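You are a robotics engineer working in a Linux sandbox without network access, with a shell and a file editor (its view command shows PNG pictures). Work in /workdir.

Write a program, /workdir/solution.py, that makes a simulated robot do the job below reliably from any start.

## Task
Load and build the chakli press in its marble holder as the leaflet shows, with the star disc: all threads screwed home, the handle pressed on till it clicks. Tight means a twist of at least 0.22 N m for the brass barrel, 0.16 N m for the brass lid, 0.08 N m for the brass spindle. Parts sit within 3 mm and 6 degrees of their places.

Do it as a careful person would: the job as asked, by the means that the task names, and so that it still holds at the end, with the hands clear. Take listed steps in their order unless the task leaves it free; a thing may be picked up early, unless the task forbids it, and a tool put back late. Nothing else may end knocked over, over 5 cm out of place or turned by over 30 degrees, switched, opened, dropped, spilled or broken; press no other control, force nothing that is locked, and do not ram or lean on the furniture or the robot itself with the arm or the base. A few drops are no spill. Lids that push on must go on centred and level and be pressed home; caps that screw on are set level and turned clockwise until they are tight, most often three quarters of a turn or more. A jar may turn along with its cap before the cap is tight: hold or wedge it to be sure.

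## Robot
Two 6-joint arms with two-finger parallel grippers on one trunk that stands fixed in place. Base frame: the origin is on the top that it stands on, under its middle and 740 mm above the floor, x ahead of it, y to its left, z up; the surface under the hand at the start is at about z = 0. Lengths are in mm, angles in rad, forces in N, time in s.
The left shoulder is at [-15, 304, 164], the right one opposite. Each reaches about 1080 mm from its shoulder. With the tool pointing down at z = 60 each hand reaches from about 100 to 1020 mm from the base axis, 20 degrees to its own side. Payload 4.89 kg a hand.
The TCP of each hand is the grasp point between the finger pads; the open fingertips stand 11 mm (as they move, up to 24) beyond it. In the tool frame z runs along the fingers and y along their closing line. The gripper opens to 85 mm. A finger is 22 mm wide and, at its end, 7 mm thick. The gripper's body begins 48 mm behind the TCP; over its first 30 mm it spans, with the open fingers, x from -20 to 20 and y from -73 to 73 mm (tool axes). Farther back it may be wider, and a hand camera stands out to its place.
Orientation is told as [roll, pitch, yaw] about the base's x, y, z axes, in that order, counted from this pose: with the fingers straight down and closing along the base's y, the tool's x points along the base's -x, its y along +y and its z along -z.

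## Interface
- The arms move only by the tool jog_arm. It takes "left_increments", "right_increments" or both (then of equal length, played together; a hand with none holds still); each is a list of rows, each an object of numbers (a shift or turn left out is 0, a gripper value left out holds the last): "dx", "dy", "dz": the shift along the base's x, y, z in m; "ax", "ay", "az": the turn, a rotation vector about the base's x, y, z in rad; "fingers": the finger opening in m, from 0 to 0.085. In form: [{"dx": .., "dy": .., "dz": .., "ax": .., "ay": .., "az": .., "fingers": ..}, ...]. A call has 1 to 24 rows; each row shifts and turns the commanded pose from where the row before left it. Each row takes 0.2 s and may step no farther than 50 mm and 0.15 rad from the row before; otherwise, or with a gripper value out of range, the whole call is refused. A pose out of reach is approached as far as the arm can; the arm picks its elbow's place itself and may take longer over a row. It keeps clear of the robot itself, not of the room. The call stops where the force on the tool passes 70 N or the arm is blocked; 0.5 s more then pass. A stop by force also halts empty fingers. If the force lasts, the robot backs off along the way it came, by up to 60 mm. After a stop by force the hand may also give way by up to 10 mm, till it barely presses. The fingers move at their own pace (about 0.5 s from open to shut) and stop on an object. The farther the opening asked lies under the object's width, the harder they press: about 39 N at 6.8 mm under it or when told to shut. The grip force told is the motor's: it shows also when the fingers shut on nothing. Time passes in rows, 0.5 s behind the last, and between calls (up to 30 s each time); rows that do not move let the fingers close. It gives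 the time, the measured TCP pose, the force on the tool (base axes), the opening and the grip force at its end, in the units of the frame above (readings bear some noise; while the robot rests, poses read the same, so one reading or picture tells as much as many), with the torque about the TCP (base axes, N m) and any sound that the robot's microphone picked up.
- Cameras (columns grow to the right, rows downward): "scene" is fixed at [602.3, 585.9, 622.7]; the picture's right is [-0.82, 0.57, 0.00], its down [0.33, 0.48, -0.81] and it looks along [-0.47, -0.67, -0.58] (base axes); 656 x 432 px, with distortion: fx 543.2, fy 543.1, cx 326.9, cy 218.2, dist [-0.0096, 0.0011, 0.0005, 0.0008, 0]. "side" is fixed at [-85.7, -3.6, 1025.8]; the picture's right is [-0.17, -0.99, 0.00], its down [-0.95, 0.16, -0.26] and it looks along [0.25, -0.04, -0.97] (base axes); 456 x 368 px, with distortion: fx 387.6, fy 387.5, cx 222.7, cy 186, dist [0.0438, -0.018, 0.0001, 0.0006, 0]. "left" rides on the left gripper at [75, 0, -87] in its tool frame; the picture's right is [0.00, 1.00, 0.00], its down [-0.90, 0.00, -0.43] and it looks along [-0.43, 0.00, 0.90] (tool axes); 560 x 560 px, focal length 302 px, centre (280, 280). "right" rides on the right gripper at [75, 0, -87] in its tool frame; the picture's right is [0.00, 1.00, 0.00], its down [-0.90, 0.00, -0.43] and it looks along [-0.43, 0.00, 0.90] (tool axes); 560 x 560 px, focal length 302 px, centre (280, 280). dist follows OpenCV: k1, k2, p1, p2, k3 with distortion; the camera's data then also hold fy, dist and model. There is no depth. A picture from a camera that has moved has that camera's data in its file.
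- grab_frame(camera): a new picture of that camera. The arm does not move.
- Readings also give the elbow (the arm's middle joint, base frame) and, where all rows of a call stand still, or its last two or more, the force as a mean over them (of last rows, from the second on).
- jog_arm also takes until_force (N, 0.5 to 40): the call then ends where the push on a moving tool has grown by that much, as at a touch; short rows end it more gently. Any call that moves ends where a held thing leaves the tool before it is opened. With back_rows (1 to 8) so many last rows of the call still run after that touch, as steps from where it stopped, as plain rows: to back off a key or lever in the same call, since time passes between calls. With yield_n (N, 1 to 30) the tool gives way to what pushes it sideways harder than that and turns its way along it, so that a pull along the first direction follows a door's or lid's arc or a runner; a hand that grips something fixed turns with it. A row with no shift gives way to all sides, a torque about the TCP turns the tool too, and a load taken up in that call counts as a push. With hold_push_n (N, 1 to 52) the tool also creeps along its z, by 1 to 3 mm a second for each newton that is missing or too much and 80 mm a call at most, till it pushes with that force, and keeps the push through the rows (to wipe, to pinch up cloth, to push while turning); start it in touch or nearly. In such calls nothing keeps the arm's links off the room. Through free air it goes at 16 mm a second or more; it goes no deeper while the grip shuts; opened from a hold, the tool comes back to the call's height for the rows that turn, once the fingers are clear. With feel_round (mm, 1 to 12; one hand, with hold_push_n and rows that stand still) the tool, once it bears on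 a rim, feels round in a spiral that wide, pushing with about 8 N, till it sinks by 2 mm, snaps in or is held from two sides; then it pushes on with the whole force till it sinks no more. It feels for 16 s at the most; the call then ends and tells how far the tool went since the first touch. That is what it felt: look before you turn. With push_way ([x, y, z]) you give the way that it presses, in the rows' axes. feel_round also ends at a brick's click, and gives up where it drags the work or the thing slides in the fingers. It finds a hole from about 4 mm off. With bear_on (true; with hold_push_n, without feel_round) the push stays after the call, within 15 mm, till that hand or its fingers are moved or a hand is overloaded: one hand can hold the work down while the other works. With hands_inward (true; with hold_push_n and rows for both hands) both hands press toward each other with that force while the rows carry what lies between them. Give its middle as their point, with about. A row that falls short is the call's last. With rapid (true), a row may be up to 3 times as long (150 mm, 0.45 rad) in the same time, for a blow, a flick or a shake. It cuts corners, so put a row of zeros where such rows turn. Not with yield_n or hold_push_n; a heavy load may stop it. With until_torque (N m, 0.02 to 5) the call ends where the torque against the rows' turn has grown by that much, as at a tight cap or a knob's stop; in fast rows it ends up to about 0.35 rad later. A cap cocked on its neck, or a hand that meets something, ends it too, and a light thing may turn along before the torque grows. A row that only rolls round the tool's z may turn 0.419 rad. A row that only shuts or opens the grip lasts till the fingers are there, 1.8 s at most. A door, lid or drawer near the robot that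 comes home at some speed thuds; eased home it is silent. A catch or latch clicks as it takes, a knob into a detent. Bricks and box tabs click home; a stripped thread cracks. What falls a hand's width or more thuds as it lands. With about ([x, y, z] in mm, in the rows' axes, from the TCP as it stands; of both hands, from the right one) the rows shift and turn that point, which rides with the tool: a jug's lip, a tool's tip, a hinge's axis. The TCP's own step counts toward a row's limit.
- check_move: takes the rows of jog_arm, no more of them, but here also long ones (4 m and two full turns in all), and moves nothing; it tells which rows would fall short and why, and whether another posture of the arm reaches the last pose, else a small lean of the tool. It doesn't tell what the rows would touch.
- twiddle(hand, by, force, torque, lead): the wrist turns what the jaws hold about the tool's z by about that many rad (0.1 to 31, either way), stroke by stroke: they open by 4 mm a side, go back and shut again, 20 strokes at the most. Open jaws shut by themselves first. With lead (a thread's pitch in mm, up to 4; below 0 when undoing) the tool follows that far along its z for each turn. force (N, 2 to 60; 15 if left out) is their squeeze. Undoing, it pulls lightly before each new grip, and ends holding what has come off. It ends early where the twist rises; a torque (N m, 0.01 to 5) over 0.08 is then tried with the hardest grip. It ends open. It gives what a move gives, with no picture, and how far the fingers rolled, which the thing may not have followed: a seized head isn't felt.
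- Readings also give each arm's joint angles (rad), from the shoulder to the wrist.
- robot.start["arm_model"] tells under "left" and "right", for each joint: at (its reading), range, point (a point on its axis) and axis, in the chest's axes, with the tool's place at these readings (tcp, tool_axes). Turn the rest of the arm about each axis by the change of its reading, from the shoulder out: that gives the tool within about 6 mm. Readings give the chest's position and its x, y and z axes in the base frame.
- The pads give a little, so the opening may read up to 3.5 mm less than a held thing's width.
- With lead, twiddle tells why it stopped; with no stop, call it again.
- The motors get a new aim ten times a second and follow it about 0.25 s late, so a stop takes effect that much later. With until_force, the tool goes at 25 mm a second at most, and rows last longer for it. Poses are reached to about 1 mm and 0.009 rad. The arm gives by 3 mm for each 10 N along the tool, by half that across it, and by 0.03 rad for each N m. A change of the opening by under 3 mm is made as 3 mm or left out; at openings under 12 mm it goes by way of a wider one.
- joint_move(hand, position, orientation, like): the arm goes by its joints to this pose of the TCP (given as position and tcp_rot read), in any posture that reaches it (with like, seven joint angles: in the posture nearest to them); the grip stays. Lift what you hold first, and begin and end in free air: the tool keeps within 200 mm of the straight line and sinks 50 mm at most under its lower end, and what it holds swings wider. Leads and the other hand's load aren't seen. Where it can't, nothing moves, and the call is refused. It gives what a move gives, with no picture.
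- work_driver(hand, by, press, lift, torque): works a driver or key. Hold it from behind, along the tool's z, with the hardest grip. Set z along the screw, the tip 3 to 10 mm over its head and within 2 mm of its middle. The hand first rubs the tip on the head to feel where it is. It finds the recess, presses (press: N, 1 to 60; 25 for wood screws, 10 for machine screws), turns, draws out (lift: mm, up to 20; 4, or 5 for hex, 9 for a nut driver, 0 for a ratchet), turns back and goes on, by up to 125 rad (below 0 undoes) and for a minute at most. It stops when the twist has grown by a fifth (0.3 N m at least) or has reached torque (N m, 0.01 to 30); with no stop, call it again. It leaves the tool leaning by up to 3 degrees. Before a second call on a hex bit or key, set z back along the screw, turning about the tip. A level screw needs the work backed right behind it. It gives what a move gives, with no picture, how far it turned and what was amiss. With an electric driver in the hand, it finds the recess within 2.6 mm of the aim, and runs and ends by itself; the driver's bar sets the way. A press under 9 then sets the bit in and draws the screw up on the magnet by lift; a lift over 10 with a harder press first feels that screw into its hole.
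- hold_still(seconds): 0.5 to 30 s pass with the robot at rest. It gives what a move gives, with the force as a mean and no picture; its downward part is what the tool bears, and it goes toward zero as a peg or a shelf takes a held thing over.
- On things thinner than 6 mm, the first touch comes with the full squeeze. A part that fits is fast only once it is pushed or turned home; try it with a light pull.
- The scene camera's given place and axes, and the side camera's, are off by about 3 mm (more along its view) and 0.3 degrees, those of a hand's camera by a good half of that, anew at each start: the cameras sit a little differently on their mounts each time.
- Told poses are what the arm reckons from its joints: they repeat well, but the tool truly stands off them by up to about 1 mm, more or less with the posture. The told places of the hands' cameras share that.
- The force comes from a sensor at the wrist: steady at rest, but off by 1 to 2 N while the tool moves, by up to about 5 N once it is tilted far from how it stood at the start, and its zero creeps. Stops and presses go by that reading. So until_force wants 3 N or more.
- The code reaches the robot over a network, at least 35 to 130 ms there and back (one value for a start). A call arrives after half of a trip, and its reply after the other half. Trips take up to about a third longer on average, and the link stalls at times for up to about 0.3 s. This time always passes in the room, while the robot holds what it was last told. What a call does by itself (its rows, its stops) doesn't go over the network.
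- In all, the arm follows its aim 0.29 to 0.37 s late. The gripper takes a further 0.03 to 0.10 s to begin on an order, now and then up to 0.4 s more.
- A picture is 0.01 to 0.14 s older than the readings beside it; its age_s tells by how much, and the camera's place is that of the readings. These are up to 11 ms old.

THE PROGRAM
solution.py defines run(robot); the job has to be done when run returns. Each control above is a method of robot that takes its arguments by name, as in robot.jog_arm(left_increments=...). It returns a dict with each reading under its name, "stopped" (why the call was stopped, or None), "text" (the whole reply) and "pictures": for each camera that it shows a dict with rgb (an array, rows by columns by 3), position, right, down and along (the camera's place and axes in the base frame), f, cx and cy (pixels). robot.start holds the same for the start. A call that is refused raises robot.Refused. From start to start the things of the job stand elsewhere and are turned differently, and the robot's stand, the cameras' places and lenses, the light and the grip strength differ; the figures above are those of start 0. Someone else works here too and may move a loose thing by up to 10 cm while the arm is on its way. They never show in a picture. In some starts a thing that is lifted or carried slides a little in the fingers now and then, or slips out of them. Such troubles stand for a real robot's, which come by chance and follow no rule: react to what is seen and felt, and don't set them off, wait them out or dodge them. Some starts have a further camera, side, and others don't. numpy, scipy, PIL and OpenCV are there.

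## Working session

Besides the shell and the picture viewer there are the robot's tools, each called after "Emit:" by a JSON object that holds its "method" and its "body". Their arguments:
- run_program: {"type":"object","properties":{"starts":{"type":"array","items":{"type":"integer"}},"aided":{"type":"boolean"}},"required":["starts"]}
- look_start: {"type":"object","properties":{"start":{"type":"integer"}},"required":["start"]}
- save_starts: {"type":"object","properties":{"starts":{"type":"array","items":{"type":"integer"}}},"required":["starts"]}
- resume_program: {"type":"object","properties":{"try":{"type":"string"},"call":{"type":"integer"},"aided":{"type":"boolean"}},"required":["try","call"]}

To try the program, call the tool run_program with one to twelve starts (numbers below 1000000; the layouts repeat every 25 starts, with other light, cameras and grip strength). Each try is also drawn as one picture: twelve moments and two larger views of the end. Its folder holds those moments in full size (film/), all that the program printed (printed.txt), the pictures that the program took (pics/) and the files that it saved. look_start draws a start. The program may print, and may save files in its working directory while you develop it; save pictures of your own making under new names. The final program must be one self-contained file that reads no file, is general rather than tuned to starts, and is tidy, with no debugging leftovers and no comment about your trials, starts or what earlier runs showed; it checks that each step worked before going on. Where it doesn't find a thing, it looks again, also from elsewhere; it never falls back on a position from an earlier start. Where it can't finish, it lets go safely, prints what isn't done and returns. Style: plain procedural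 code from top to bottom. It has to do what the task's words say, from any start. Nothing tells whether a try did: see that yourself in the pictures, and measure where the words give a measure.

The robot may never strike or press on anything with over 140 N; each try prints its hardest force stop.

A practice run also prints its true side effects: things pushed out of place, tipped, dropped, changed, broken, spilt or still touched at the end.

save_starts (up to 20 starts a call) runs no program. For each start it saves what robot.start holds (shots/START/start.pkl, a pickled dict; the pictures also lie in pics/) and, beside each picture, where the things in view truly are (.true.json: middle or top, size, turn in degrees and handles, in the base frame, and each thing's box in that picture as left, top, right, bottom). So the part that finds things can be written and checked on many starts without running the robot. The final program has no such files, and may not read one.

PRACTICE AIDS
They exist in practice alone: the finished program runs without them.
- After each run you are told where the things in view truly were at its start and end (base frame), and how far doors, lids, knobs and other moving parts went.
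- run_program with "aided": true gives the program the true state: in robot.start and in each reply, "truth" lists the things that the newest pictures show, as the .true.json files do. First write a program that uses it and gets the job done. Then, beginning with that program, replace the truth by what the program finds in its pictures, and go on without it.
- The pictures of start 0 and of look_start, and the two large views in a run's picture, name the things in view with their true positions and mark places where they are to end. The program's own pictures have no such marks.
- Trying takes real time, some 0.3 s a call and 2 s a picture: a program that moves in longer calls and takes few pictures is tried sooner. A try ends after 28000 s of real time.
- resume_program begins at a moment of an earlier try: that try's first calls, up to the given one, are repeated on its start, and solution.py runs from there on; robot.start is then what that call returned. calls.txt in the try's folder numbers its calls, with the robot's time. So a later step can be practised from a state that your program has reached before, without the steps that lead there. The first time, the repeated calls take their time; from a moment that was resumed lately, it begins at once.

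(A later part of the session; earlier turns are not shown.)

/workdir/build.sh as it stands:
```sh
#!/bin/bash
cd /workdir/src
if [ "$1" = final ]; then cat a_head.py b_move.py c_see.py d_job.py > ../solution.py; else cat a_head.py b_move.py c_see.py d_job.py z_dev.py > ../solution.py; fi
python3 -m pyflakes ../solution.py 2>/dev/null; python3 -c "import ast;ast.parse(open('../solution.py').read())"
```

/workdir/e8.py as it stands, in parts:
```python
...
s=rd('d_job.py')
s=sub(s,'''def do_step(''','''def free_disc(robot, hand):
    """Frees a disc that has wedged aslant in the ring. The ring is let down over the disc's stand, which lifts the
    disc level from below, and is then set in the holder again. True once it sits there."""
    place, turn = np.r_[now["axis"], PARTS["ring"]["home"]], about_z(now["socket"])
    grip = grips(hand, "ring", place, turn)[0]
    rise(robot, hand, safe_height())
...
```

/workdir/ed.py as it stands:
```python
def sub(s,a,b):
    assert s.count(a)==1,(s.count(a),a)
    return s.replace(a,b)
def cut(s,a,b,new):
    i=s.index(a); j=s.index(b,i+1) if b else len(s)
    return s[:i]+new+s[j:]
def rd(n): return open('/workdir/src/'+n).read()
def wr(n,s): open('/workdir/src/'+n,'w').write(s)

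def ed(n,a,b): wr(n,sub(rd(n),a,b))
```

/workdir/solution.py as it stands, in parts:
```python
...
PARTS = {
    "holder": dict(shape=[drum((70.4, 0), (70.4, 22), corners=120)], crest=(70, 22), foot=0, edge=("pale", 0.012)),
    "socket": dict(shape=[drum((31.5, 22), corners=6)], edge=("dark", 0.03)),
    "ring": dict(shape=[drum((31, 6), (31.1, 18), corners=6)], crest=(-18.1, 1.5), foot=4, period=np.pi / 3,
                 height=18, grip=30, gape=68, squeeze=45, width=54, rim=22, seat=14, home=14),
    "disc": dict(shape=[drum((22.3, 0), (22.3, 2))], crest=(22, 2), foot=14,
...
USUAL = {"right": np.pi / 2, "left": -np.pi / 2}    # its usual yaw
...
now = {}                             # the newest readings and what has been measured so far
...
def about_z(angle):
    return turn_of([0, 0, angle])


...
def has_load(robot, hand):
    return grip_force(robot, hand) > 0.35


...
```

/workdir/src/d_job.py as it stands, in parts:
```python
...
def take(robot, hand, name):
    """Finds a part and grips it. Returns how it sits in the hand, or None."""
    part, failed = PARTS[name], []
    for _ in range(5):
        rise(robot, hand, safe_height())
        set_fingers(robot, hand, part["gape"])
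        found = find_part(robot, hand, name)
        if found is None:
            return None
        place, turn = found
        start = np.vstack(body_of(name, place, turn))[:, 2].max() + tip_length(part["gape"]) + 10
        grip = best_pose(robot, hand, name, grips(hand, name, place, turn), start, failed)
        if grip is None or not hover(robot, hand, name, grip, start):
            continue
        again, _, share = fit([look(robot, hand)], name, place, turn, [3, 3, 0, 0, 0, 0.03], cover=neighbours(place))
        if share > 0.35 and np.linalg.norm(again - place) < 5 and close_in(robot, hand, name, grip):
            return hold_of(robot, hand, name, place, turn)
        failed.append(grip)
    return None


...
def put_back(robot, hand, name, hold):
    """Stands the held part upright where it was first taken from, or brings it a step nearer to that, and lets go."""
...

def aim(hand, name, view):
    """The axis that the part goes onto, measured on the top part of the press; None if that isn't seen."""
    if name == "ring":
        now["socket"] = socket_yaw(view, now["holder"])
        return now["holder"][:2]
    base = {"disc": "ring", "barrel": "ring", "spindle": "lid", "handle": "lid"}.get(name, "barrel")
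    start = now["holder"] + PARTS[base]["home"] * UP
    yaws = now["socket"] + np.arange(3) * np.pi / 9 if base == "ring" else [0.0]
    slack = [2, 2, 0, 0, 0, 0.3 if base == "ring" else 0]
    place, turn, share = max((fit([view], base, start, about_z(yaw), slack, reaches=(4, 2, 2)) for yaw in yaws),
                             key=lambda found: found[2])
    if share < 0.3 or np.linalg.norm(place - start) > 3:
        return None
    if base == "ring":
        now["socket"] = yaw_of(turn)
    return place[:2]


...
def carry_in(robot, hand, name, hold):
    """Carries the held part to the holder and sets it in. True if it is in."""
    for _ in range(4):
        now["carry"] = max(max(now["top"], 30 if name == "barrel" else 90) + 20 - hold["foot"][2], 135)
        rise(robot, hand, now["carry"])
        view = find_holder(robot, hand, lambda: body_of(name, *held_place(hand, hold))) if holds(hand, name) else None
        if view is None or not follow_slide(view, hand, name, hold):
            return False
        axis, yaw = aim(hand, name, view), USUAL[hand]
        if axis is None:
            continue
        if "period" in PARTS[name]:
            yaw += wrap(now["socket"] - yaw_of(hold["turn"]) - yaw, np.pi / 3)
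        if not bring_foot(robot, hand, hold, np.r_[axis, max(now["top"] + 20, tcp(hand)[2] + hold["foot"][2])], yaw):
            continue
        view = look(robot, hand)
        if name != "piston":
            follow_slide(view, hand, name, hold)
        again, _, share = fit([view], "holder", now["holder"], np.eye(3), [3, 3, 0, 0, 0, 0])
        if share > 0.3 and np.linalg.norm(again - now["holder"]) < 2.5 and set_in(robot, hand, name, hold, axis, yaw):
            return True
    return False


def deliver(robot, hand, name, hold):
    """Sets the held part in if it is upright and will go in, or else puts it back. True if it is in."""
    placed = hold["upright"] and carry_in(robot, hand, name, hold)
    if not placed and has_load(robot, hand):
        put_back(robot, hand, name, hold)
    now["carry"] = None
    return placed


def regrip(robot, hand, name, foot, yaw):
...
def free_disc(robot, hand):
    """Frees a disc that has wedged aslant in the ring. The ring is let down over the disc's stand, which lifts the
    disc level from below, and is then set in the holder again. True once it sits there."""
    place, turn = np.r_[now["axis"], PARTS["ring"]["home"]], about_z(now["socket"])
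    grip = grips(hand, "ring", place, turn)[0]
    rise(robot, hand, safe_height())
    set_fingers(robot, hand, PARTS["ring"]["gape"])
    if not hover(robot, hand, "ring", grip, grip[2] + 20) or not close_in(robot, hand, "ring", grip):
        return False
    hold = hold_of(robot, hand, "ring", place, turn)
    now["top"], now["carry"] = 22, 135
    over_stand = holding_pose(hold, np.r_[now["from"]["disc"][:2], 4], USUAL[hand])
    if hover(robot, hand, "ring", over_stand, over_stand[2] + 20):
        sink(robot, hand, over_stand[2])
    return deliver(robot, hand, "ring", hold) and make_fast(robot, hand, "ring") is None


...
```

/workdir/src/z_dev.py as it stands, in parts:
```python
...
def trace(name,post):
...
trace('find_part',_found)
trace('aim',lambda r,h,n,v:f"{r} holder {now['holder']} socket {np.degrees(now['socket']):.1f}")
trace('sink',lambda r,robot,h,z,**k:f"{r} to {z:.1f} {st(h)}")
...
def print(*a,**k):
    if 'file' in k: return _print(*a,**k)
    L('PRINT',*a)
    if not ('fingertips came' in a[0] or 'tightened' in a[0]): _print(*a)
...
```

Emit:
{"method": "run_program", "body": {"starts": [133,134,135,136,137,138,139,140,141,142,143,144], "aided": false}}

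```text
start 133: the program ran to its end; ended at 723 s after 450 calls; force stops 0; side effects: none; picture: runs/071_start133/film.png
truly, at the start (base frame, mm): marble holder middle [152.0, -25.0, 11.0], turned -94.0 degrees; brass ring middle [180.0, 269.0, 13.0], turned -90.0 degrees; star disc middle [71.0, 227.0, 15.0], turned -90.0 degrees; chilled dough log middle [188.0, -169.0, 32.0], turned -84.0 degrees; brass piston middle [111.0, -177.0, 16.0], turned -84.0 degrees; brass barrel middle [180.0, 182.0, 47.0], turned -90.0 degrees; brass lid middle [117.0, -267.0, 16.0], turned -84.0 degrees; brass spindle middle [197.0, -262.0, 45.0], turned -84.0 degrees; wooden handle middle [38.0, -232.0, 13.0], turned -84.0 degrees; press leaflet middle [402.0, 3.0, 133.0], turned -96.0 degrees; spindle tray middle [118.0, -224.0, 13.0], turned -84.0 degrees
truly, at the end (base frame, mm): marble holder middle [152.0, -25.0, 11.0], turned -95.0 degrees; brass ring middle [152.0, -25.0, 23.0], turned -97.0 degrees; star disc middle [152.0, -25.0, 18.0], turned -93.0 degrees; chilled dough log middle [152.0, -26.0, 47.0], turned -81.0 degrees; brass piston middle [152.0, -26.0, 87.0], turned -82.0 degrees; brass barrel middle [152.0, -25.0, 61.0], turned -101.0 degrees; brass lid middle [152.0, -25.0, 106.0], turned -46.0 degrees; brass spindle middle [152.0, -25.0, 145.0], turned -85.0 degrees; wooden handle middle [152.0, -25.0, 183.0], turned -94.0 degrees; press leaflet middle [402.0, 3.0, 133.0], turned -96.0 degrees; spindle tray middle [118.0, -224.0, 13.0], turned -84.0 degrees; ribbon disc middle [46.0, 172.0, 15.0], turned -90.0 degrees; disc tray middle [118.0, 227.0, 7.0], turned -90.0 degrees; sev disc middle [46.0, 282.0, 15.0], turned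 -90.0 degrees
ring: fingertips came down to 31.7 mm, its top belongs at 32 mm
disc: fingertips came down to 18.5 mm, its top belongs at 19 mm
barrel: tightened with 0.38 N m
barrel: fingertips came down to 103.8 mm, its top belongs at 104 mm
piston: fingertips came down to 99.6 mm, its top belongs at 99 mm
lid: tightened with 0.29 N m
lid: fingertips came down to 117.4 mm, its top belongs at 118 mm
spindle: tightened with 0.33 N m
spindle: fingertips came down to 185.6 mm, its top belongs at 186 mm
handle: fingertips came down to 191.6 mm, its top belongs at 192 mm
The press is loaded and built.

start 134: the program ran to its end; ended at 748 s after 504 calls; force stops 0; side effects: none; picture: runs/071_start134/film.png
truly, at the start (base frame, mm): marble holder middle [136.0, 11.0, 11.0], turned -92.0 degrees; brass ring middle [187.0, 266.0, 13.0], turned -89.0 degrees; star disc middle [78.0, 223.0, 15.0], turned -89.0 degrees; chilled dough log middle [197.0, -171.0, 32.0], turned -91.0 degrees; brass piston middle [120.0, -169.0, 16.0], turned -91.0 degrees; brass barrel middle [188.0, 179.0, 47.0], turned -89.0 degrees; brass lid middle [115.0, -259.0, 16.0], turned -91.0 degrees; brass spindle middle [195.0, -264.0, 45.0], turned -91.0 degrees; wooden handle middle [41.0, -215.0, 13.0], turned -91.0 degrees; press leaflet middle [400.0, 6.0, 133.0], turned -92.0 degrees; spindle tray middle [121.0, -217.0, 13.0], turned -91.0 degrees
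truly, at the end (base frame, mm): marble holder middle [137.0, 12.0, 11.0], turned -93.0 degrees; brass ring middle [137.0, 12.0, 23.0], turned -95.0 degrees; star disc middle [135.0, 11.0, 18.0], turned -94.0 degrees; chilled dough log middle [137.0, 11.0, 47.0], turned -93.0 degrees; brass piston middle [137.0, 12.0, 87.0], turned -90.0 degrees; brass barrel middle [137.0, 12.0, 61.0], turned -102.0 degrees; brass lid middle [137.0, 12.0, 106.0], turned -68.0 degrees; brass spindle middle [137.0, 12.0, 145.0], turned -91.0 degrees; wooden handle middle [137.0, 12.0, 183.0], turned -92.0 degrees; ribbon disc middle [54.0, 168.0, 15.0], turned -89.0 degrees; press leaflet middle [400.0, 6.0, 133.0], turned -92.0 degrees; disc tray middle [125.0, 224.0, 7.0], turned -89.0 degrees; spindle tray middle [121.0, -217.0, 13.0], turned -91.0 degrees; sev disc middle [53.0, 278.0, 15.0], turned -89.0 degrees
ring: fingertips came down to 31.3 mm, its top belongs at 32 mm
disc: fingertips came down to 18.2 mm, its top belongs at 19 mm
barrel: tightened with 0.37 N m
barrel: fingertips came down to 103.3 mm, its top belongs at 104 mm
piston: fingertips came down to 100.5 mm, its top belongs at 99 mm
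lid: tightened with 0.40 N m
lid: fingertips came down to 117.9 mm, its top belongs at 118 mm
spindle: tightened with 0.20 N m
spindle: fingertips came down to 185.9 mm, its top belongs at 186 mm
handle: fingertips came down to 192.0 mm, its top belongs at 192 mm
The press is loaded and built.

start 135: the program ran to its end; ended at 703 s after 446 calls; force stops 0; side effects: none; picture: runs/071_start135/film.png
truly, at the start (base frame, mm): marble holder middle [182.0, 9.0, 11.0], turned -70.0 degrees; brass ring middle [229.0, 273.0, 13.0], turned -86.0 degrees; star disc middle [123.0, 224.0, 15.0], turned -86.0 degrees; chilled dough log middle [264.0, -173.0, 32.0], turned -90.0 degrees; brass piston middle [187.0, -173.0, 16.0], turned -90.0 degrees; brass barrel middle [235.0, 186.0, 47.0], turned -86.0 degrees; brass lid middle [184.0, -263.0, 16.0], turned -90.0 degrees; brass spindle middle [264.0, -266.0, 45.0], turned -90.0 degrees; wooden handle middle [109.0, -222.0, 13.0], turned -90.0 degrees; press leaflet middle [458.0, 7.0, 133.0], turned -87.0 degrees; spindle tray middle [189.0, -221.0, 13.0], turned -90.0 degrees
truly, at the end (base frame, mm): marble holder middle [183.0, 9.0, 11.0], turned -71.0 degrees; brass ring middle [183.0, 9.0, 23.0], turned -73.0 degrees; star disc middle [184.0, 9.0, 18.0], turned -90.0 degrees; chilled dough log middle [184.0, 10.0, 47.0], turned -89.0 degrees; brass piston middle [184.0, 10.0, 87.0], turned -90.0 degrees; brass barrel middle [183.0, 9.0, 61.0], turned -99.0 degrees; brass lid middle [183.0, 9.0, 106.0], turned -92.0 degrees; brass spindle middle [183.0, 9.0, 145.0], turned -89.0 degrees; wooden handle middle [183.0, 9.0, 183.0], turned -70.0 degrees; ribbon disc middle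 [102.0, 168.0, 15.0], turned -86.0 degrees; press leaflet middle [458.0, 7.0, 133.0], turned -87.0 degrees; disc tray middle [170.0, 227.0, 7.0], turned -86.0 degrees; spindle tray middle [189.0, -221.0, 13.0], turned -90.0 degrees; sev disc middle [95.0, 278.0, 15.0], turned -86.0 degrees
ring: fingertips came down to 31.9 mm, its top belongs at 32 mm
disc: fingertips came down to 18.7 mm, its top belongs at 19 mm
barrel: tightened with 0.38 N m
barrel: fingertips came down to 104.0 mm, its top belongs at 104 mm
piston: fingertips came down to 100.1 mm, its top belongs at 99 mm
lid: tightened with 0.49 N m
lid: fingertips came down to 118.2 mm, its top belongs at 118 mm
spindle: tightened with 0.23 N m
spindle: fingertips came down to 186.4 mm, its top belongs at 186 mm
handle: fingertips came down to 192.3 mm, its top belongs at 192 mm
The press is loaded and built.

start 136: the program ran to its end; ended at 731 s after 491 calls; force stops 0; side effects: none; picture: runs/071_start136/film.png
truly, at the start (base frame, mm): marble holder middle [179.0, 2.0, 11.0], turned -109.0 degrees; brass ring middle [220.0, 281.0, 13.0], turned -89.0 degrees; star disc middle [112.0, 237.0, 15.0], turned -89.0 degrees; chilled dough log middle [263.0, -174.0, 32.0], turned -94.0 degrees; brass piston middle [186.0, -169.0, 16.0], turned -94.0 degrees; brass barrel middle [222.0, 194.0, 47.0], turned -89.0 degrees; brass lid middle [176.0, -258.0, 16.0], turned -94.0 degrees; brass spindle middle [256.0, -267.0, 45.0], turned -94.0 degrees; wooden handle middle [105.0, -211.0, 13.0], turned -94.0 degrees; press leaflet middle [481.0, -17.0, 133.0], turned -94.0 degrees; spindle tray middle [184.0, -217.0, 13.0], turned -94.0 degrees
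truly, at the end (base frame, mm): marble holder middle [180.0, 2.0, 11.0], turned -110.0 degrees; brass ring middle [180.0, 2.0, 23.0], turned -112.0 degrees; star disc middle [180.0, 1.0, 18.0], turned -90.0 degrees; chilled dough log middle [181.0, 1.0, 47.0], turned -103.0 degrees; brass piston middle [181.0, 1.0, 87.0], turned -97.0 degrees; brass barrel middle [180.0, 2.0, 61.0], turned -101.0 degrees; brass lid middle [180.0, 2.0, 106.0], turned -54.0 degrees; brass spindle middle [180.0, 2.0, 145.0], turned -98.0 degrees; wooden handle middle [180.0, 2.0, 183.0], turned -110.0 degrees; ribbon disc middle [88.0, 181.0, 15.0], turned -89.0 degrees; press leaflet middle [481.0, -17.0, 133.0], turned -94.0 degrees; spindle tray middle [184.0, -217.0, 13.0], turned -94.0 degrees; disc tray middle [159.0, 238.0, 7.0], turned -89.0 degrees; sev disc middle [86.0, 291.0, 15.0], turned -89.0 degrees
ring: fingertips came down to 32.1 mm, its top belongs at 32 mm
disc: fingertips came down to 18.8 mm, its top belongs at 19 mm
barrel: tightened with 0.40 N m
barrel: fingertips came down to 104.0 mm, its top belongs at 104 mm
piston: fingertips came down to 99.5 mm, its top belongs at 99 mm
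lid: tightened with 0.29 N m
lid: fingertips came down to 118.1 mm, its top belongs at 118 mm
spindle: tightened with 0.24 N m
spindle: fingertips came down to 186.1 mm, its top belongs at 186 mm
handle: fingertips came down to 192.0 mm, its top belongs at 192 mm
The press is loaded and built.

start 137: the program ran to its end; ended at 687 s after 461 calls; force stops 0; side effects: none; picture: runs/071_start137/film.png
truly, at the start (base frame, mm): marble holder middle [151.0, -10.0, 11.0], turned -100.0 degrees; brass ring middle [166.0, 287.0, 13.0], turned -84.0 degrees; star disc middle [62.0, 234.0, 15.0], turned -84.0 degrees; chilled dough log middle [196.0, -185.0, 32.0], turned -87.0 degrees; brass piston middle [120.0, -190.0, 16.0], turned -87.0 degrees; brass barrel middle [175.0, 200.0, 47.0], turned -84.0 degrees; brass lid middle [122.0, -280.0, 16.0], turned -87.0 degrees; brass spindle middle [202.0, -278.0, 45.0], turned -87.0 degrees; wooden handle middle [45.0, -242.0, 13.0], turned -87.0 degrees; press leaflet middle [421.0, -19.0, 133.0], turned -85.0 degrees; spindle tray middle [124.0, -237.0, 13.0], turned -87.0 degrees
truly, at the end (base frame, mm): marble holder middle [152.0, -10.0, 11.0], turned -101.0 degrees; brass ring middle [152.0, -10.0, 23.0], turned -103.0 degrees; star disc middle [152.0, -10.0, 18.0], turned -85.0 degrees; chilled dough log middle [153.0, -10.0, 47.0], turned -80.0 degrees; brass piston middle [153.0, -10.0, 87.0], turned -85.0 degrees; brass barrel middle [152.0, -10.0, 61.0], turned -96.0 degrees; brass lid middle [152.0, -10.0, 106.0], turned -88.0 degrees; brass spindle middle [152.0, -10.0, 145.0], turned -87.0 degrees; wooden handle middle [152.0, -10.0, 183.0], turned -100.0 degrees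; press leaflet middle [421.0, -19.0, 133.0], turned -85.0 degrees; ribbon disc middle [43.0, 177.0, 15.0], turned -84.0 degrees; spindle tray middle [124.0, -237.0, 13.0], turned -87.0 degrees; disc tray middle [109.0, 239.0, 7.0], turned -84.0 degrees; sev disc middle [32.0, 286.0, 15.0], turned -84.0 degrees
ring: fingertips came down to 32.0 mm, its top belongs at 32 mm
disc: fingertips came down to 18.9 mm, its top belongs at 19 mm
barrel: tightened with 0.36 N m
barrel: fingertips came down to 104.1 mm, its top belongs at 104 mm
piston: fingertips came down to 100.5 mm, its top belongs at 99 mm
lid: tightened with 0.39 N m
lid: fingertips came down to 118.2 mm, its top belongs at 118 mm
spindle: tightened with 0.28 N m
spindle: fingertips came down to 186.2 mm, its top belongs at 186 mm
handle: fingertips came down to 192.7 mm, its top belongs at 192 mm
The press is loaded and built.

start 138: the program ran to its end; ended at 671 s after 453 calls; force stops 0; side effects: none; picture: runs/071_start138/film.png
truly, at the start (base frame, mm): marble holder middle [143.0, 15.0, 11.0], turned -103.0 degrees; brass ring middle [183.0, 269.0, 13.0], turned -92.0 degrees; star disc middle [72.0, 231.0, 15.0], turned -92.0 degrees; chilled dough log middle [197.0, -171.0, 32.0], turned -84.0 degrees; brass piston middle [120.0, -178.0, 16.0], turned -84.0 degrees; brass barrel middle [180.0, 182.0, 47.0], turned -92.0 degrees; brass lid middle [126.0, -268.0, 16.0], turned -84.0 degrees; brass spindle middle [206.0, -263.0, 45.0], turned -84.0 degrees; wooden handle middle [47.0, -233.0, 13.0], turned -84.0 degrees; press leaflet middle [430.0, -25.0, 133.0], turned -91.0 degrees; spindle tray middle [127.0, -226.0, 13.0], turned -84.0 degrees
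truly, at the end (base frame, mm): marble holder middle [142.0, 15.0, 11.0], turned -104.0 degrees; brass ring middle [142.0, 15.0, 23.0], turned -106.0 degrees; star disc middle [142.0, 15.0, 18.0], turned -96.0 degrees; chilled dough log middle [141.0, 14.0, 47.0], turned -83.0 degrees; brass piston middle [142.0, 14.0, 87.0], turned -81.0 degrees; brass barrel middle [142.0, 15.0, 61.0], turned -104.0 degrees; brass lid middle [142.0, 15.0, 106.0], turned -86.0 degrees; brass spindle middle [142.0, 15.0, 145.0], turned -84.0 degrees; wooden handle middle [142.0, 15.0, 183.0], turned -103.0 degrees; ribbon disc middle [45.0, 177.0, 15.0], turned -92.0 degrees; press leaflet middle [430.0, -25.0, 133.0], turned -91.0 degrees; disc tray middle [119.0, 229.0, 7.0], turned -92.0 degrees; spindle tray middle [127.0, -226.0, 13.0], turned -84.0 degrees; sev disc middle [49.0, 287.0, 15.0], turned -92.0 degrees
ring: fingertips came down to 32.2 mm, its top belongs at 32 mm
disc: fingertips came down to 19.1 mm, its top belongs at 19 mm
barrel: tightened with 0.36 N m
barrel: fingertips came down to 104.2 mm, its top belongs at 104 mm
piston: fingertips came down to 100.1 mm, its top belongs at 99 mm
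lid: tightened with 0.39 N m
lid: fingertips came down to 118.4 mm, its top belongs at 118 mm
spindle: tightened with 0.35 N m
spindle: fingertips came down to 186.2 mm, its top belongs at 186 mm
handle: fingertips came down to 192.3 mm, its top belongs at 192 mm
The press is loaded and built.

start 139: the program ran to its end; ended at 673 s after 446 calls; force stops 0; side effects: none; picture: runs/071_start139/film.png
truly, at the start (base frame, mm): marble holder middle [178.0, 9.0, 11.0], turned -89.0 degrees; brass ring middle [219.0, 265.0, 13.0], turned -86.0 degrees; star disc middle [113.0, 216.0, 15.0], turned -86.0 degrees; chilled dough log middle [236.0, -179.0, 32.0], turned -87.0 degrees; brass piston middle [159.0, -183.0, 16.0], turned -87.0 degrees; brass barrel middle [224.0, 178.0, 47.0], turned -86.0 degrees; brass lid middle [161.0, -273.0, 16.0], turned -87.0 degrees; brass spindle middle [241.0, -272.0, 45.0], turned -87.0 degrees; wooden handle middle [83.0, -235.0, 13.0], turned -87.0 degrees; press leaflet middle [462.0, 1.0, 133.0], turned -88.0 degrees
truly, at the end (base frame, mm): marble holder middle [179.0, 8.0, 11.0], turned -89.0 degrees; brass ring middle [179.0, 8.0, 23.0], turned -91.0 degrees; star disc middle [179.0, 7.0, 18.0], turned -88.0 degrees; chilled dough log middle [180.0, 7.0, 47.0], turned -86.0 degrees; brass piston middle [179.0, 8.0, 87.0], turned -86.0 degrees; brass barrel middle [179.0, 8.0, 61.0], turned -98.0 degrees; brass lid middle [179.0, 8.0, 106.0], turned -88.0 degrees; brass spindle middle [179.0, 8.0, 145.0], turned -87.0 degrees; wooden handle middle [179.0, 8.0, 183.0], turned -88.0 degrees; ribbon disc middle [91.0, 159.0, 15.0], turned -86.0 degrees; press leaflet middle [462.0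, 1.0, 133.0], turned -88.0 degrees; disc tray middle [159.0, 219.0, 7.0], turned -86.0 degrees; spindle tray middle [163.0, -231.0, 13.0], turned -87.0 degrees; sev disc middle [84.0, 269.0, 15.0], turned -86.0 degrees
ring: fingertips came down to 32.1 mm, its top belongs at 32 mm
disc: fingertips came down to 19.2 mm, its top belongs at 19 mm
barrel: tightened with 0.38 N m
barrel: fingertips came down to 104.5 mm, its top belongs at 104 mm
piston: fingertips came down to 100.2 mm, its top belongs at 99 mm
lid: tightened with 0.41 N m
lid: fingertips came down to 118.1 mm, its top belongs at 118 mm
spindle: tightened with 0.18 N m
spindle: fingertips came down to 186.3 mm, its top belongs at 186 mm
handle: fingertips came down to 192.2 mm, its top belongs at 192 mm
The press is loaded and built.

start 140: the program ran to its end; ended at 692 s after 444 calls; force stops 0; side effects: none; picture: runs/071_start140/film.png
truly, at the start (base frame, mm): marble holder middle [183.0, 6.0, 11.0], turned -96.0 degrees; brass ring middle [245.0, 268.0, 13.0], turned -89.0 degrees; star disc middle [137.0, 224.0, 15.0], turned -89.0 degrees; chilled dough log middle [256.0, -171.0, 32.0], turned -91.0 degrees; brass piston middle [179.0, -170.0, 16.0], turned -91.0 degrees; brass barrel middle [246.0, 181.0, 47.0], turned -89.0 degrees; brass lid middle [175.0, -260.0, 16.0], turned -91.0 degrees; brass spindle middle [255.0, -264.0, 45.0], turned -91.0 degrees; wooden handle middle [100.0, -217.0, 13.0], turned -91.0 degrees; press leaflet middle [482.0, 23.0, 133.0], turned -92.0 degrees; spindle tray middle [180.0, -218.0, 13.0], turned -91.0 degrees
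truly, at the end (base frame, mm): marble holder middle [185.0, 6.0, 11.0], turned -96.0 degrees; brass ring middle [185.0, 6.0, 23.0], turned -98.0 degrees; star disc middle [186.0, 6.0, 18.0], turned -91.0 degrees; chilled dough log middle [185.0, 5.0, 47.0], turned -91.0 degrees; brass piston middle [185.0, 6.0, 87.0], turned -90.0 degrees; brass barrel middle [185.0, 6.0, 61.0], turned -101.0 degrees; brass lid middle [185.0, 6.0, 106.0], turned -92.0 degrees; brass spindle middle [185.0, 6.0, 145.0], turned -92.0 degrees; wooden handle middle [185.0, 6.0, 183.0], turned -96.0 degrees; ribbon disc middle [113.0, 169.0, 15.0], turned -89.0 degrees; press leaflet middle [482.0, 23.0, 133.0], turned -92.0 degrees; disc tray middle [184.0, 225.0, 7.0], turned -89.0 degrees; spindle tray middle [180.0, -218.0, 13.0], turned -91.0 degrees; sev disc middle [111.0, 279.0, 15.0], turned -89.0 degrees
ring: fingertips came down to 31.9 mm, its top belongs at 32 mm
disc: fingertips came down to 19.0 mm, its top belongs at 19 mm
barrel: tightened with 0.38 N m
barrel: fingertips came down to 104.3 mm, its top belongs at 104 mm
piston: fingertips came down to 100.7 mm, its top belongs at 99 mm
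lid: tightened with 0.39 N m
lid: fingertips came down to 118.2 mm, its top belongs at 118 mm
spindle: tightened with 0.38 N m
spindle: fingertips came down to 185.9 mm, its top belongs at 186 mm
handle: fingertips came down to 192.2 mm, its top belongs at 192 mm
The press is loaded and built.

start 141: the program ran to its end; ended at 729 s after 453 calls; force stops 0; side effects: none; picture: runs/071_start141/film.png
truly, at the start (base frame, mm): marble holder middle [151.0, -13.0, 11.0], turned -72.0 degrees; brass ring middle [181.0, 266.0, 13.0], turned -88.0 degrees; star disc middle [74.0, 221.0, 15.0], turned -88.0 degrees; chilled dough log middle [209.0, -179.0, 32.0], turned -95.0 degrees; brass piston middle [133.0, -172.0, 16.0], turned -95.0 degrees; brass barrel middle [184.0, 179.0, 47.0], turned -88.0 degrees; brass lid middle [122.0, -262.0, 16.0], turned -95.0 degrees; brass spindle middle [202.0, -271.0, 45.0], turned -95.0 degrees; wooden handle middle [51.0, -214.0, 13.0], turned -95.0 degrees; press leaflet middle [433.0, 8.0, 133.0], turned -90.0 degrees; spindle tray middle [131.0, -220.0, 13.0], turned -95.0 degrees; disc tray middle [121.0, 222.0, 7.0], turned -88.0 degrees
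truly, at the end (base frame, mm): marble holder middle [152.0, -13.0, 11.0], turned -72.0 degrees; brass ring middle [152.0, -12.0, 23.0], turned -73.0 degrees; star disc middle [152.0, -12.0, 18.0], turned -88.0 degrees; chilled dough log middle [152.0, -13.0, 47.0], turned -96.0 degrees; brass piston middle [152.0, -12.0, 87.0], turned -97.0 degrees; brass barrel middle [152.0, -12.0, 61.0], turned -99.0 degrees; brass lid middle [152.0, -12.0, 106.0], turned -136.0 degrees; brass spindle middle [152.0, -12.0, 145.0], turned -93.0 degrees; wooden handle middle [152.0, -12.0, 183.0], turned -71.0 degrees; press leaflet middle [433.0, 8.0, 133.0], turned -90.0 degrees; ribbon disc middle [51.0, 165.0, 15.0], turned -88.0 degrees; spindle tray middle [131.0, -220.0, 13.0], turned -95.0 degrees; disc tray middle [121.0, 222.0, 7.0], turned -88.0 degrees; sev disc middle [47.0, 275.0, 15.0], turned -88.0 degrees
ring: fingertips came down to 33.0 mm, its top belongs at 32 mm
disc: fingertips came down to 19.8 mm, its top belongs at 19 mm
barrel: tightened with 0.42 N m
barrel: fingertips came down to 105.3 mm, its top belongs at 104 mm
piston: fingertips came down to 100.8 mm, its top belongs at 99 mm
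lid: tightened with 0.30 N m
lid: fingertips came down to 118.1 mm, its top belongs at 118 mm
spindle: tightened with 0.19 N m
spindle: fingertips came down to 186.2 mm, its top belongs at 186 mm
handle: fingertips came down to 192.2 mm, its top belongs at 192 mm
The press is loaded and built.

start 142: the program ran to its end; ended at 704 s after 479 calls; force stops 0; side effects: none; picture: runs/071_start142/film.png
truly, at the start (base frame, mm): marble holder middle [169.0, 6.0, 11.0], turned -84.0 degrees; brass ring middle [237.0, 263.0, 13.0], turned -95.0 degrees; star disc middle [124.0, 231.0, 15.0], turned -95.0 degrees; chilled dough log middle [261.0, -200.0, 32.0], turned -96.0 degrees; brass piston middle [184.0, -192.0, 16.0], turned -96.0 degrees; brass barrel middle [229.0, 177.0, 47.0], turned -95.0 degrees; brass lid middle [171.0, -281.0, 16.0], turned -96.0 degrees; brass spindle middle [250.0, -293.0, 45.0], turned -96.0 degrees; wooden handle middle [101.0, -231.0, 13.0], turned -96.0 degrees; press leaflet middle [484.0, 4.0, 133.0], turned -87.0 degrees; spindle tray middle [181.0, -240.0, 13.0], turned -96.0 degrees
truly, at the end (base frame, mm): marble holder middle [168.0, 6.0, 11.0], turned -85.0 degrees; brass ring middle [168.0, 6.0, 23.0], turned -87.0 degrees; star disc middle [168.0, 6.0, 18.0], turned -100.0 degrees; chilled dough log middle [168.0, 6.0, 47.0], turned -100.0 degrees; brass piston middle [168.0, 5.0, 87.0], turned -101.0 degrees; brass barrel middle [168.0, 6.0, 61.0], turned -109.0 degrees; brass lid middle [168.0, 6.0, 106.0], turned -138.0 degrees; brass spindle middle [168.0, 6.0, 145.0], turned -99.0 degrees; wooden handle middle [168.0, 6.0, 183.0], turned -85.0 degrees; ribbon disc middle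 [95.0, 178.0, 15.0], turned -95.0 degrees; disc tray middle [171.0, 227.0, 7.0], turned -95.0 degrees; press leaflet middle [484.0, 4.0, 133.0], turned -87.0 degrees; spindle tray middle [181.0, -240.0, 13.0], turned -96.0 degrees; sev disc middle [104.0, 288.0, 15.0], turned -95.0 degrees
ring: fingertips came down to 32.5 mm, its top belongs at 32 mm
disc: fingertips came down to 19.6 mm, its top belongs at 19 mm
barrel: tightened with 0.39 N m
barrel: fingertips came down to 104.6 mm, its top belongs at 104 mm
piston: fingertips came down to 100.7 mm, its top belongs at 99 mm
lid: tightened with 0.30 N m
lid: fingertips came down to 118.2 mm, its top belongs at 118 mm
spindle: tightened with 0.27 N m
spindle: fingertips came down to 186.1 mm, its top belongs at 186 mm
handle: fingertips came down to 192.2 mm, its top belongs at 192 mm
The press is loaded and built.

start 143: the program ran to its end; ended at 706 s after 444 calls; force stops 0; side effects: none; picture: runs/071_start143/film.png
truly, at the start (base frame, mm): marble holder middle [182.0, -21.0, 11.0], turned -72.0 degrees; brass ring middle [244.0, 263.0, 13.0], turned -96.0 degrees; star disc middle [132.0, 232.0, 15.0], turned -96.0 degrees; chilled dough log middle [260.0, -189.0, 32.0], turned -88.0 degrees; brass piston middle [183.0, -192.0, 16.0], turned -88.0 degrees; brass barrel middle [236.0, 177.0, 47.0], turned -96.0 degrees; brass lid middle [183.0, -282.0, 16.0], turned -88.0 degrees; brass spindle middle [263.0, -282.0, 45.0], turned -88.0 degrees; wooden handle middle [107.0, -242.0, 13.0], turned -88.0 degrees; press leaflet middle [480.0, 0.0, 133.0], turned -86.0 degrees; spindle tray middle [187.0, -240.0, 13.0], turned -88.0 degrees
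truly, at the end (base frame, mm): marble holder middle [182.0, -21.0, 11.0], turned -72.0 degrees; brass ring middle [182.0, -21.0, 23.0], turned -74.0 degrees; star disc middle [182.0, -21.0, 18.0], turned -101.0 degrees; chilled dough log middle [182.0, -21.0, 47.0], turned -88.0 degrees; brass piston middle [181.0, -22.0, 87.0], turned -87.0 degrees; brass barrel middle [182.0, -21.0, 61.0], turned -109.0 degrees; brass lid middle [182.0, -21.0, 106.0], turned -90.0 degrees; brass spindle middle [182.0, -21.0, 145.0], turned -89.0 degrees; wooden handle middle [182.0, -21.0, 183.0], turned -71.0 degrees; ribbon disc middle [101.0, 180.0, 15.0], turned -96.0 degrees; press leaflet middle [480.0, 0.0, 133.0], turned -86.0 degrees; spindle tray middle [187.0, -240.0, 13.0], turned -88.0 degrees; disc tray middle [178.0, 228.0, 7.0], turned -96.0 degrees; sev disc middle [112.0, 289.0, 15.0], turned -96.0 degrees
ring: fingertips came down to 32.8 mm, its top belongs at 32 mm
disc: fingertips came down to 19.5 mm, its top belongs at 19 mm
barrel: tightened with 0.39 N m
barrel: fingertips came down to 104.9 mm, its top belongs at 104 mm
piston: fingertips came down to 100.4 mm, its top belongs at 99 mm
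lid: tightened with 0.42 N m
lid: fingertips came down to 117.9 mm, its top belongs at 118 mm
spindle: tightened with 0.36 N m
spindle: fingertips came down to 186.0 mm, its top belongs at 186 mm
handle: fingertips came down to 192.0 mm, its top belongs at 192 mm
The press is loaded and built.

start 144: the program ran to its end; ended at 685 s after 447 calls; force stops 0; side effects: none; picture: runs/071_start144/film.png
truly, at the start (base frame, mm): marble holder middle [200.0, -11.0, 11.0], turned -129.0 degrees; brass ring middle [242.0, 270.0, 13.0], turned -88.0 degrees; star disc middle [135.0, 224.0, 15.0], turned -88.0 degrees; chilled dough log middle [259.0, -188.0, 32.0], turned -94.0 degrees; brass piston middle [182.0, -183.0, 16.0], turned -94.0 degrees; brass barrel middle [246.0, 183.0, 47.0], turned -88.0 degrees; brass lid middle [174.0, -273.0, 16.0], turned -94.0 degrees; brass spindle middle [253.0, -281.0, 45.0], turned -94.0 degrees; wooden handle middle [101.0, -226.0, 13.0], turned -94.0 degrees; press leaflet middle [463.0, -4.0, 133.0], turned -91.0 degrees; spindle tray middle [181.0, -231.0, 13.0], turned -94.0 degrees
truly, at the end (base frame, mm): marble holder middle [201.0, -11.0, 11.0], turned -129.0 degrees; brass ring middle [201.0, -11.0, 23.0], turned -71.0 degrees; star disc middle [201.0, -11.0, 18.0], turned -92.0 degrees; chilled dough log middle [201.0, -11.0, 47.0], turned -95.0 degrees; brass piston middle [201.0, -11.0, 87.0], turned -96.0 degrees; brass barrel middle [201.0, -11.0, 61.0], turned -101.0 degrees; brass lid middle [201.0, -11.0, 106.0], turned -137.0 degrees; brass spindle middle [201.0, -11.0, 145.0], turned -94.0 degrees; wooden handle middle [201.0, -11.0, 183.0], turned -68.0 degrees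; press leaflet middle [463.0, -4.0, 133.0], turned -91.0 degrees; ribbon disc middle [112.0, 168.0, 15.0], turned -88.0 degrees; spindle tray middle [181.0, -231.0, 13.0], turned -94.0 degrees; disc tray middle [182.0, 226.0, 7.0], turned -88.0 degrees; sev disc middle [108.0, 278.0, 15.0], turned -88.0 degrees
ring: fingertips came down to 32.1 mm, its top belongs at 32 mm
disc: fingertips came down to 18.9 mm, its top belongs at 19 mm
barrel: tightened with 0.39 N m
barrel: fingertips came down to 104.0 mm, its top belongs at 104 mm
piston: fingertips came down to 100.9 mm, its top belongs at 99 mm
lid: tightened with 0.50 N m
lid: fingertips came down to 117.8 mm, its top belongs at 118 mm
spindle: tightened with 0.39 N m
spindle: fingertips came down to 185.7 mm, its top belongs at 186 mm
handle: fingertips came down to 191.8 mm, its top belongs at 192 mm
The press is loaded and built.
```

```bash
cd /workdir && head -c 700 runs/071_start134/calls.txt; echo; for d in runs/071_start*; do echo "$d: left=$(grep -c 'left the tool' $d/calls.txt) thud=$(grep -ci thud $d/calls.txt) crack=$(grep -ci crack $d/calls.txt) $(ls $d | tr '\n' ' ')"; done
```

```text
1 1.8 s jog_arm
2 3.5 s jog_arm
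3 7.0 s jog_arm
4 10.0 s jog_arm
5 11.9 s jog_arm
6 14.4 s jog_arm
7 17.0 s jog_arm
8 17.1 s check_move
9 18.8 s jog_arm
10 18.9 s grab_frame
11 19.2 s check_move
12 20.4 s jog_arm
13 20.4 s grab_frame
14 24.7 s jog_arm
15 24.8 s grab_frame
16 30.4 s jog_arm
17 33.1 s jog_arm
18 33.2 s grab_frame
19 37.4 s jog_arm
20 37.5 s grab_frame
21 38.9 s jog_arm
22 39.0 s check_move
23 44.5 s jog_arm
24 47.3 s jog_arm
25 47.4 s grab_frame
26 47.9 s check_move
27 49.7 s jog_arm
28 49.8 s grab_frame
29 51.1 s jog_arm
30 51.2 s grab_frame
31 51.6 s check_move
32 52.6 s jog_arm
33 54.1 s jog_arm
34 54.2 s grab_frame
35 56.0 s jog_arm
36 57.1 s jog_arm
37 57.2 s grab_frame
3
runs/071_start133: left=0 thud=0 crack=0 calls.txt film film.png pics printed.txt solution.py 
runs/071_start134: left=0 thud=0 crack=0 calls.txt film film.png pics printed.txt solution.py 
runs/071_start135: left=0 thud=0 crack=0 calls.txt film film.png pics printed.txt solution.py 
runs/071_start136: left=0 thud=0 crack=0 calls.txt film film.png pics printed.txt solution.py 
runs/071_start137: left=0 thud=0 crack=0 calls.txt film film.png pics printed.txt solution.py 
runs/071_start138: left=0 thud=0 crack=0 calls.txt film film.png pics printed.txt solution.py 
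runs/071_start139: left=0 thud=0 crack=0 calls.txt film film.png pics printed.txt solution.py 
runs/071_start140: left=0 thud=0 crack=0 calls.txt film film.png pics printed.txt solution.py 
runs/071_start141: left=0 thud=0 crack=0 calls.txt film film.png pics printed.txt solution.py 
runs/071_start142: left=0 thud=0 crack=0 calls.txt film film.png pics printed.txt solution.py 
runs/071_start143: left=0 thud=0 crack=0 calls.txt film film.png pics printed.txt solution.py 
runs/071_start144: left=0 thud=0 crack=0 calls.txt film film.png pics printed.txt solution.py 
```

View /workdir/runs/071_start134/film.png

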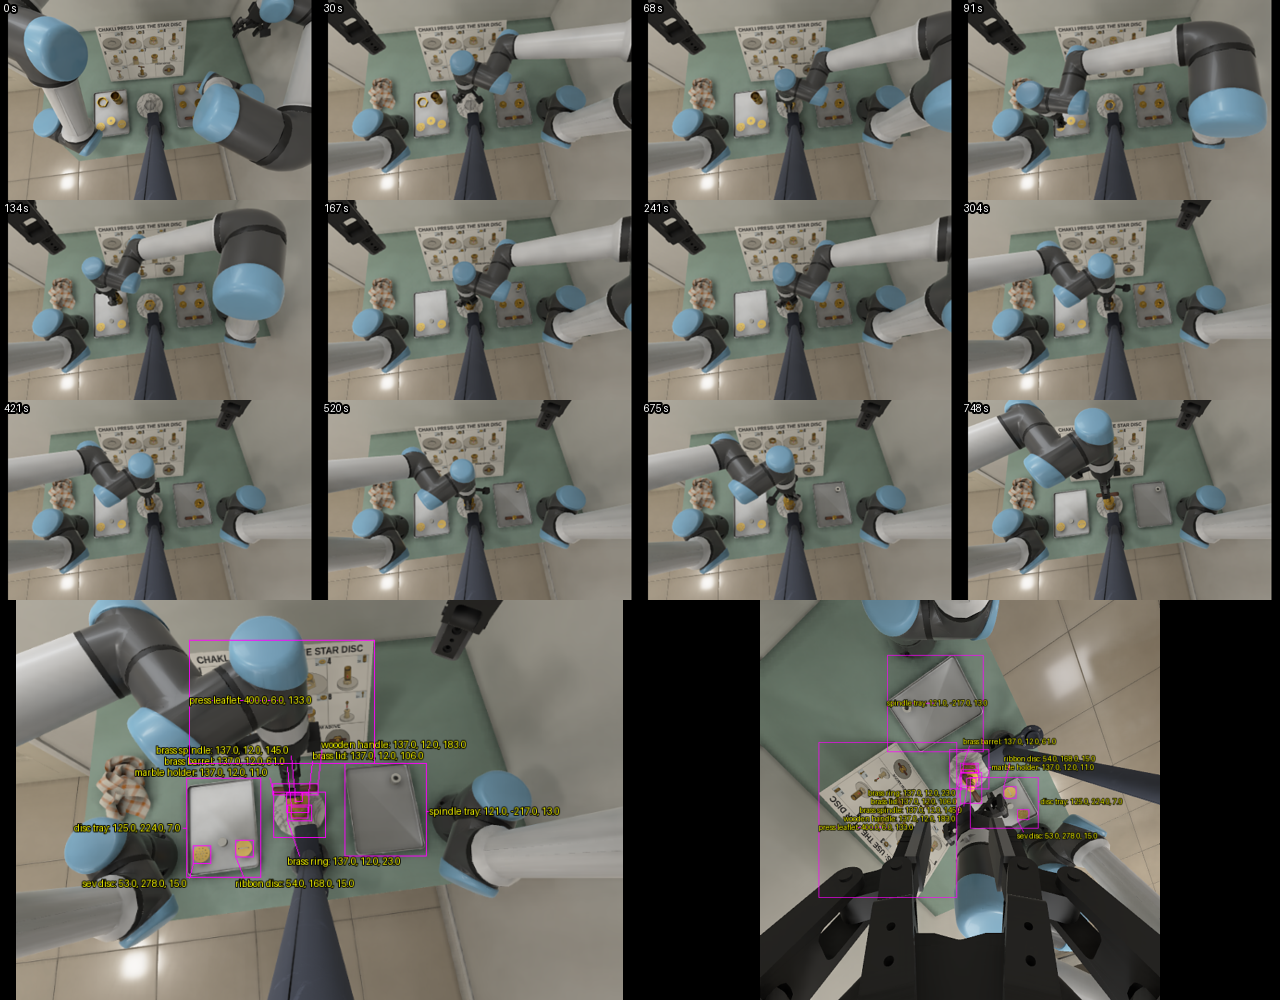

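```bash
cd /workdir && python3 - <<'EOF'
from ed import *
ed('d_job.py','def aim(hand, name, view):','def aim(name, view):')
ed('d_job.py','aim(hand, name, view), USUAL','aim(name, view), USUAL')
ed('z_dev.py',"trace('aim',lambda r,h,n,v:","trace('aim',lambda r,n,v:")
ed('d_job.py','''    if not placed and has_load(robot, hand):
        put_back(robot, hand, name, hold)
''','''    if not placed and has_load(robot, hand):
        print(f"{name}: {'it will not go in' if hold['upright'] else 'it is not upright'}, putting it down again")
        put_back(robot, hand, name, hold)
    elif not placed:
        print(f"{name}: it has left the fingers, looking for it")
''')
ed('d_job.py','''        failed.append(grip)
''','''        print(f"{name}: it has moved or was not gripped, looking again")
        failed.append(grip)
''')
ed('d_job.py','''    place, turn = np.r_[now["axis"], PARTS["ring"]["home"]], about_z(now["socket"])
''','''    print("disc: it does not lie flat in the ring, levelling it")
    place, turn = np.r_[now["axis"], PARTS["ring"]["home"]], about_z(now["socket"])
''')
EOF
./build.sh final && awk 'length>120' solution.py; diff final_v2.py solution.py; python3 -c "
import importlib.util as u; s=u.spec_from_file_location('s','/workdir/solution.py'); m=u.module_from_spec(s); s.loader.exec_module(m); print('imports ok')"; cp solution.py final_v3.py
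```

```text
775a776
>         print(f"{name}: it has moved or was not gripped, looking again")
873c874
< def aim(hand, name, view):
---
> def aim(name, view):
931c932
<         axis, yaw = aim(hand, name, view), USUAL[hand]
---
>         axis, yaw = aim(name, view), USUAL[hand]
950a952
>         print(f"{name}: {'it will not go in' if hold['upright'] else 'it is not upright'}, putting it down again")
951a954,955
>     elif not placed:
>         print(f"{name}: it has left the fingers, looking for it")
1042a1047
>     print("disc: it does not lie flat in the ring, levelling it")
imports ok
```

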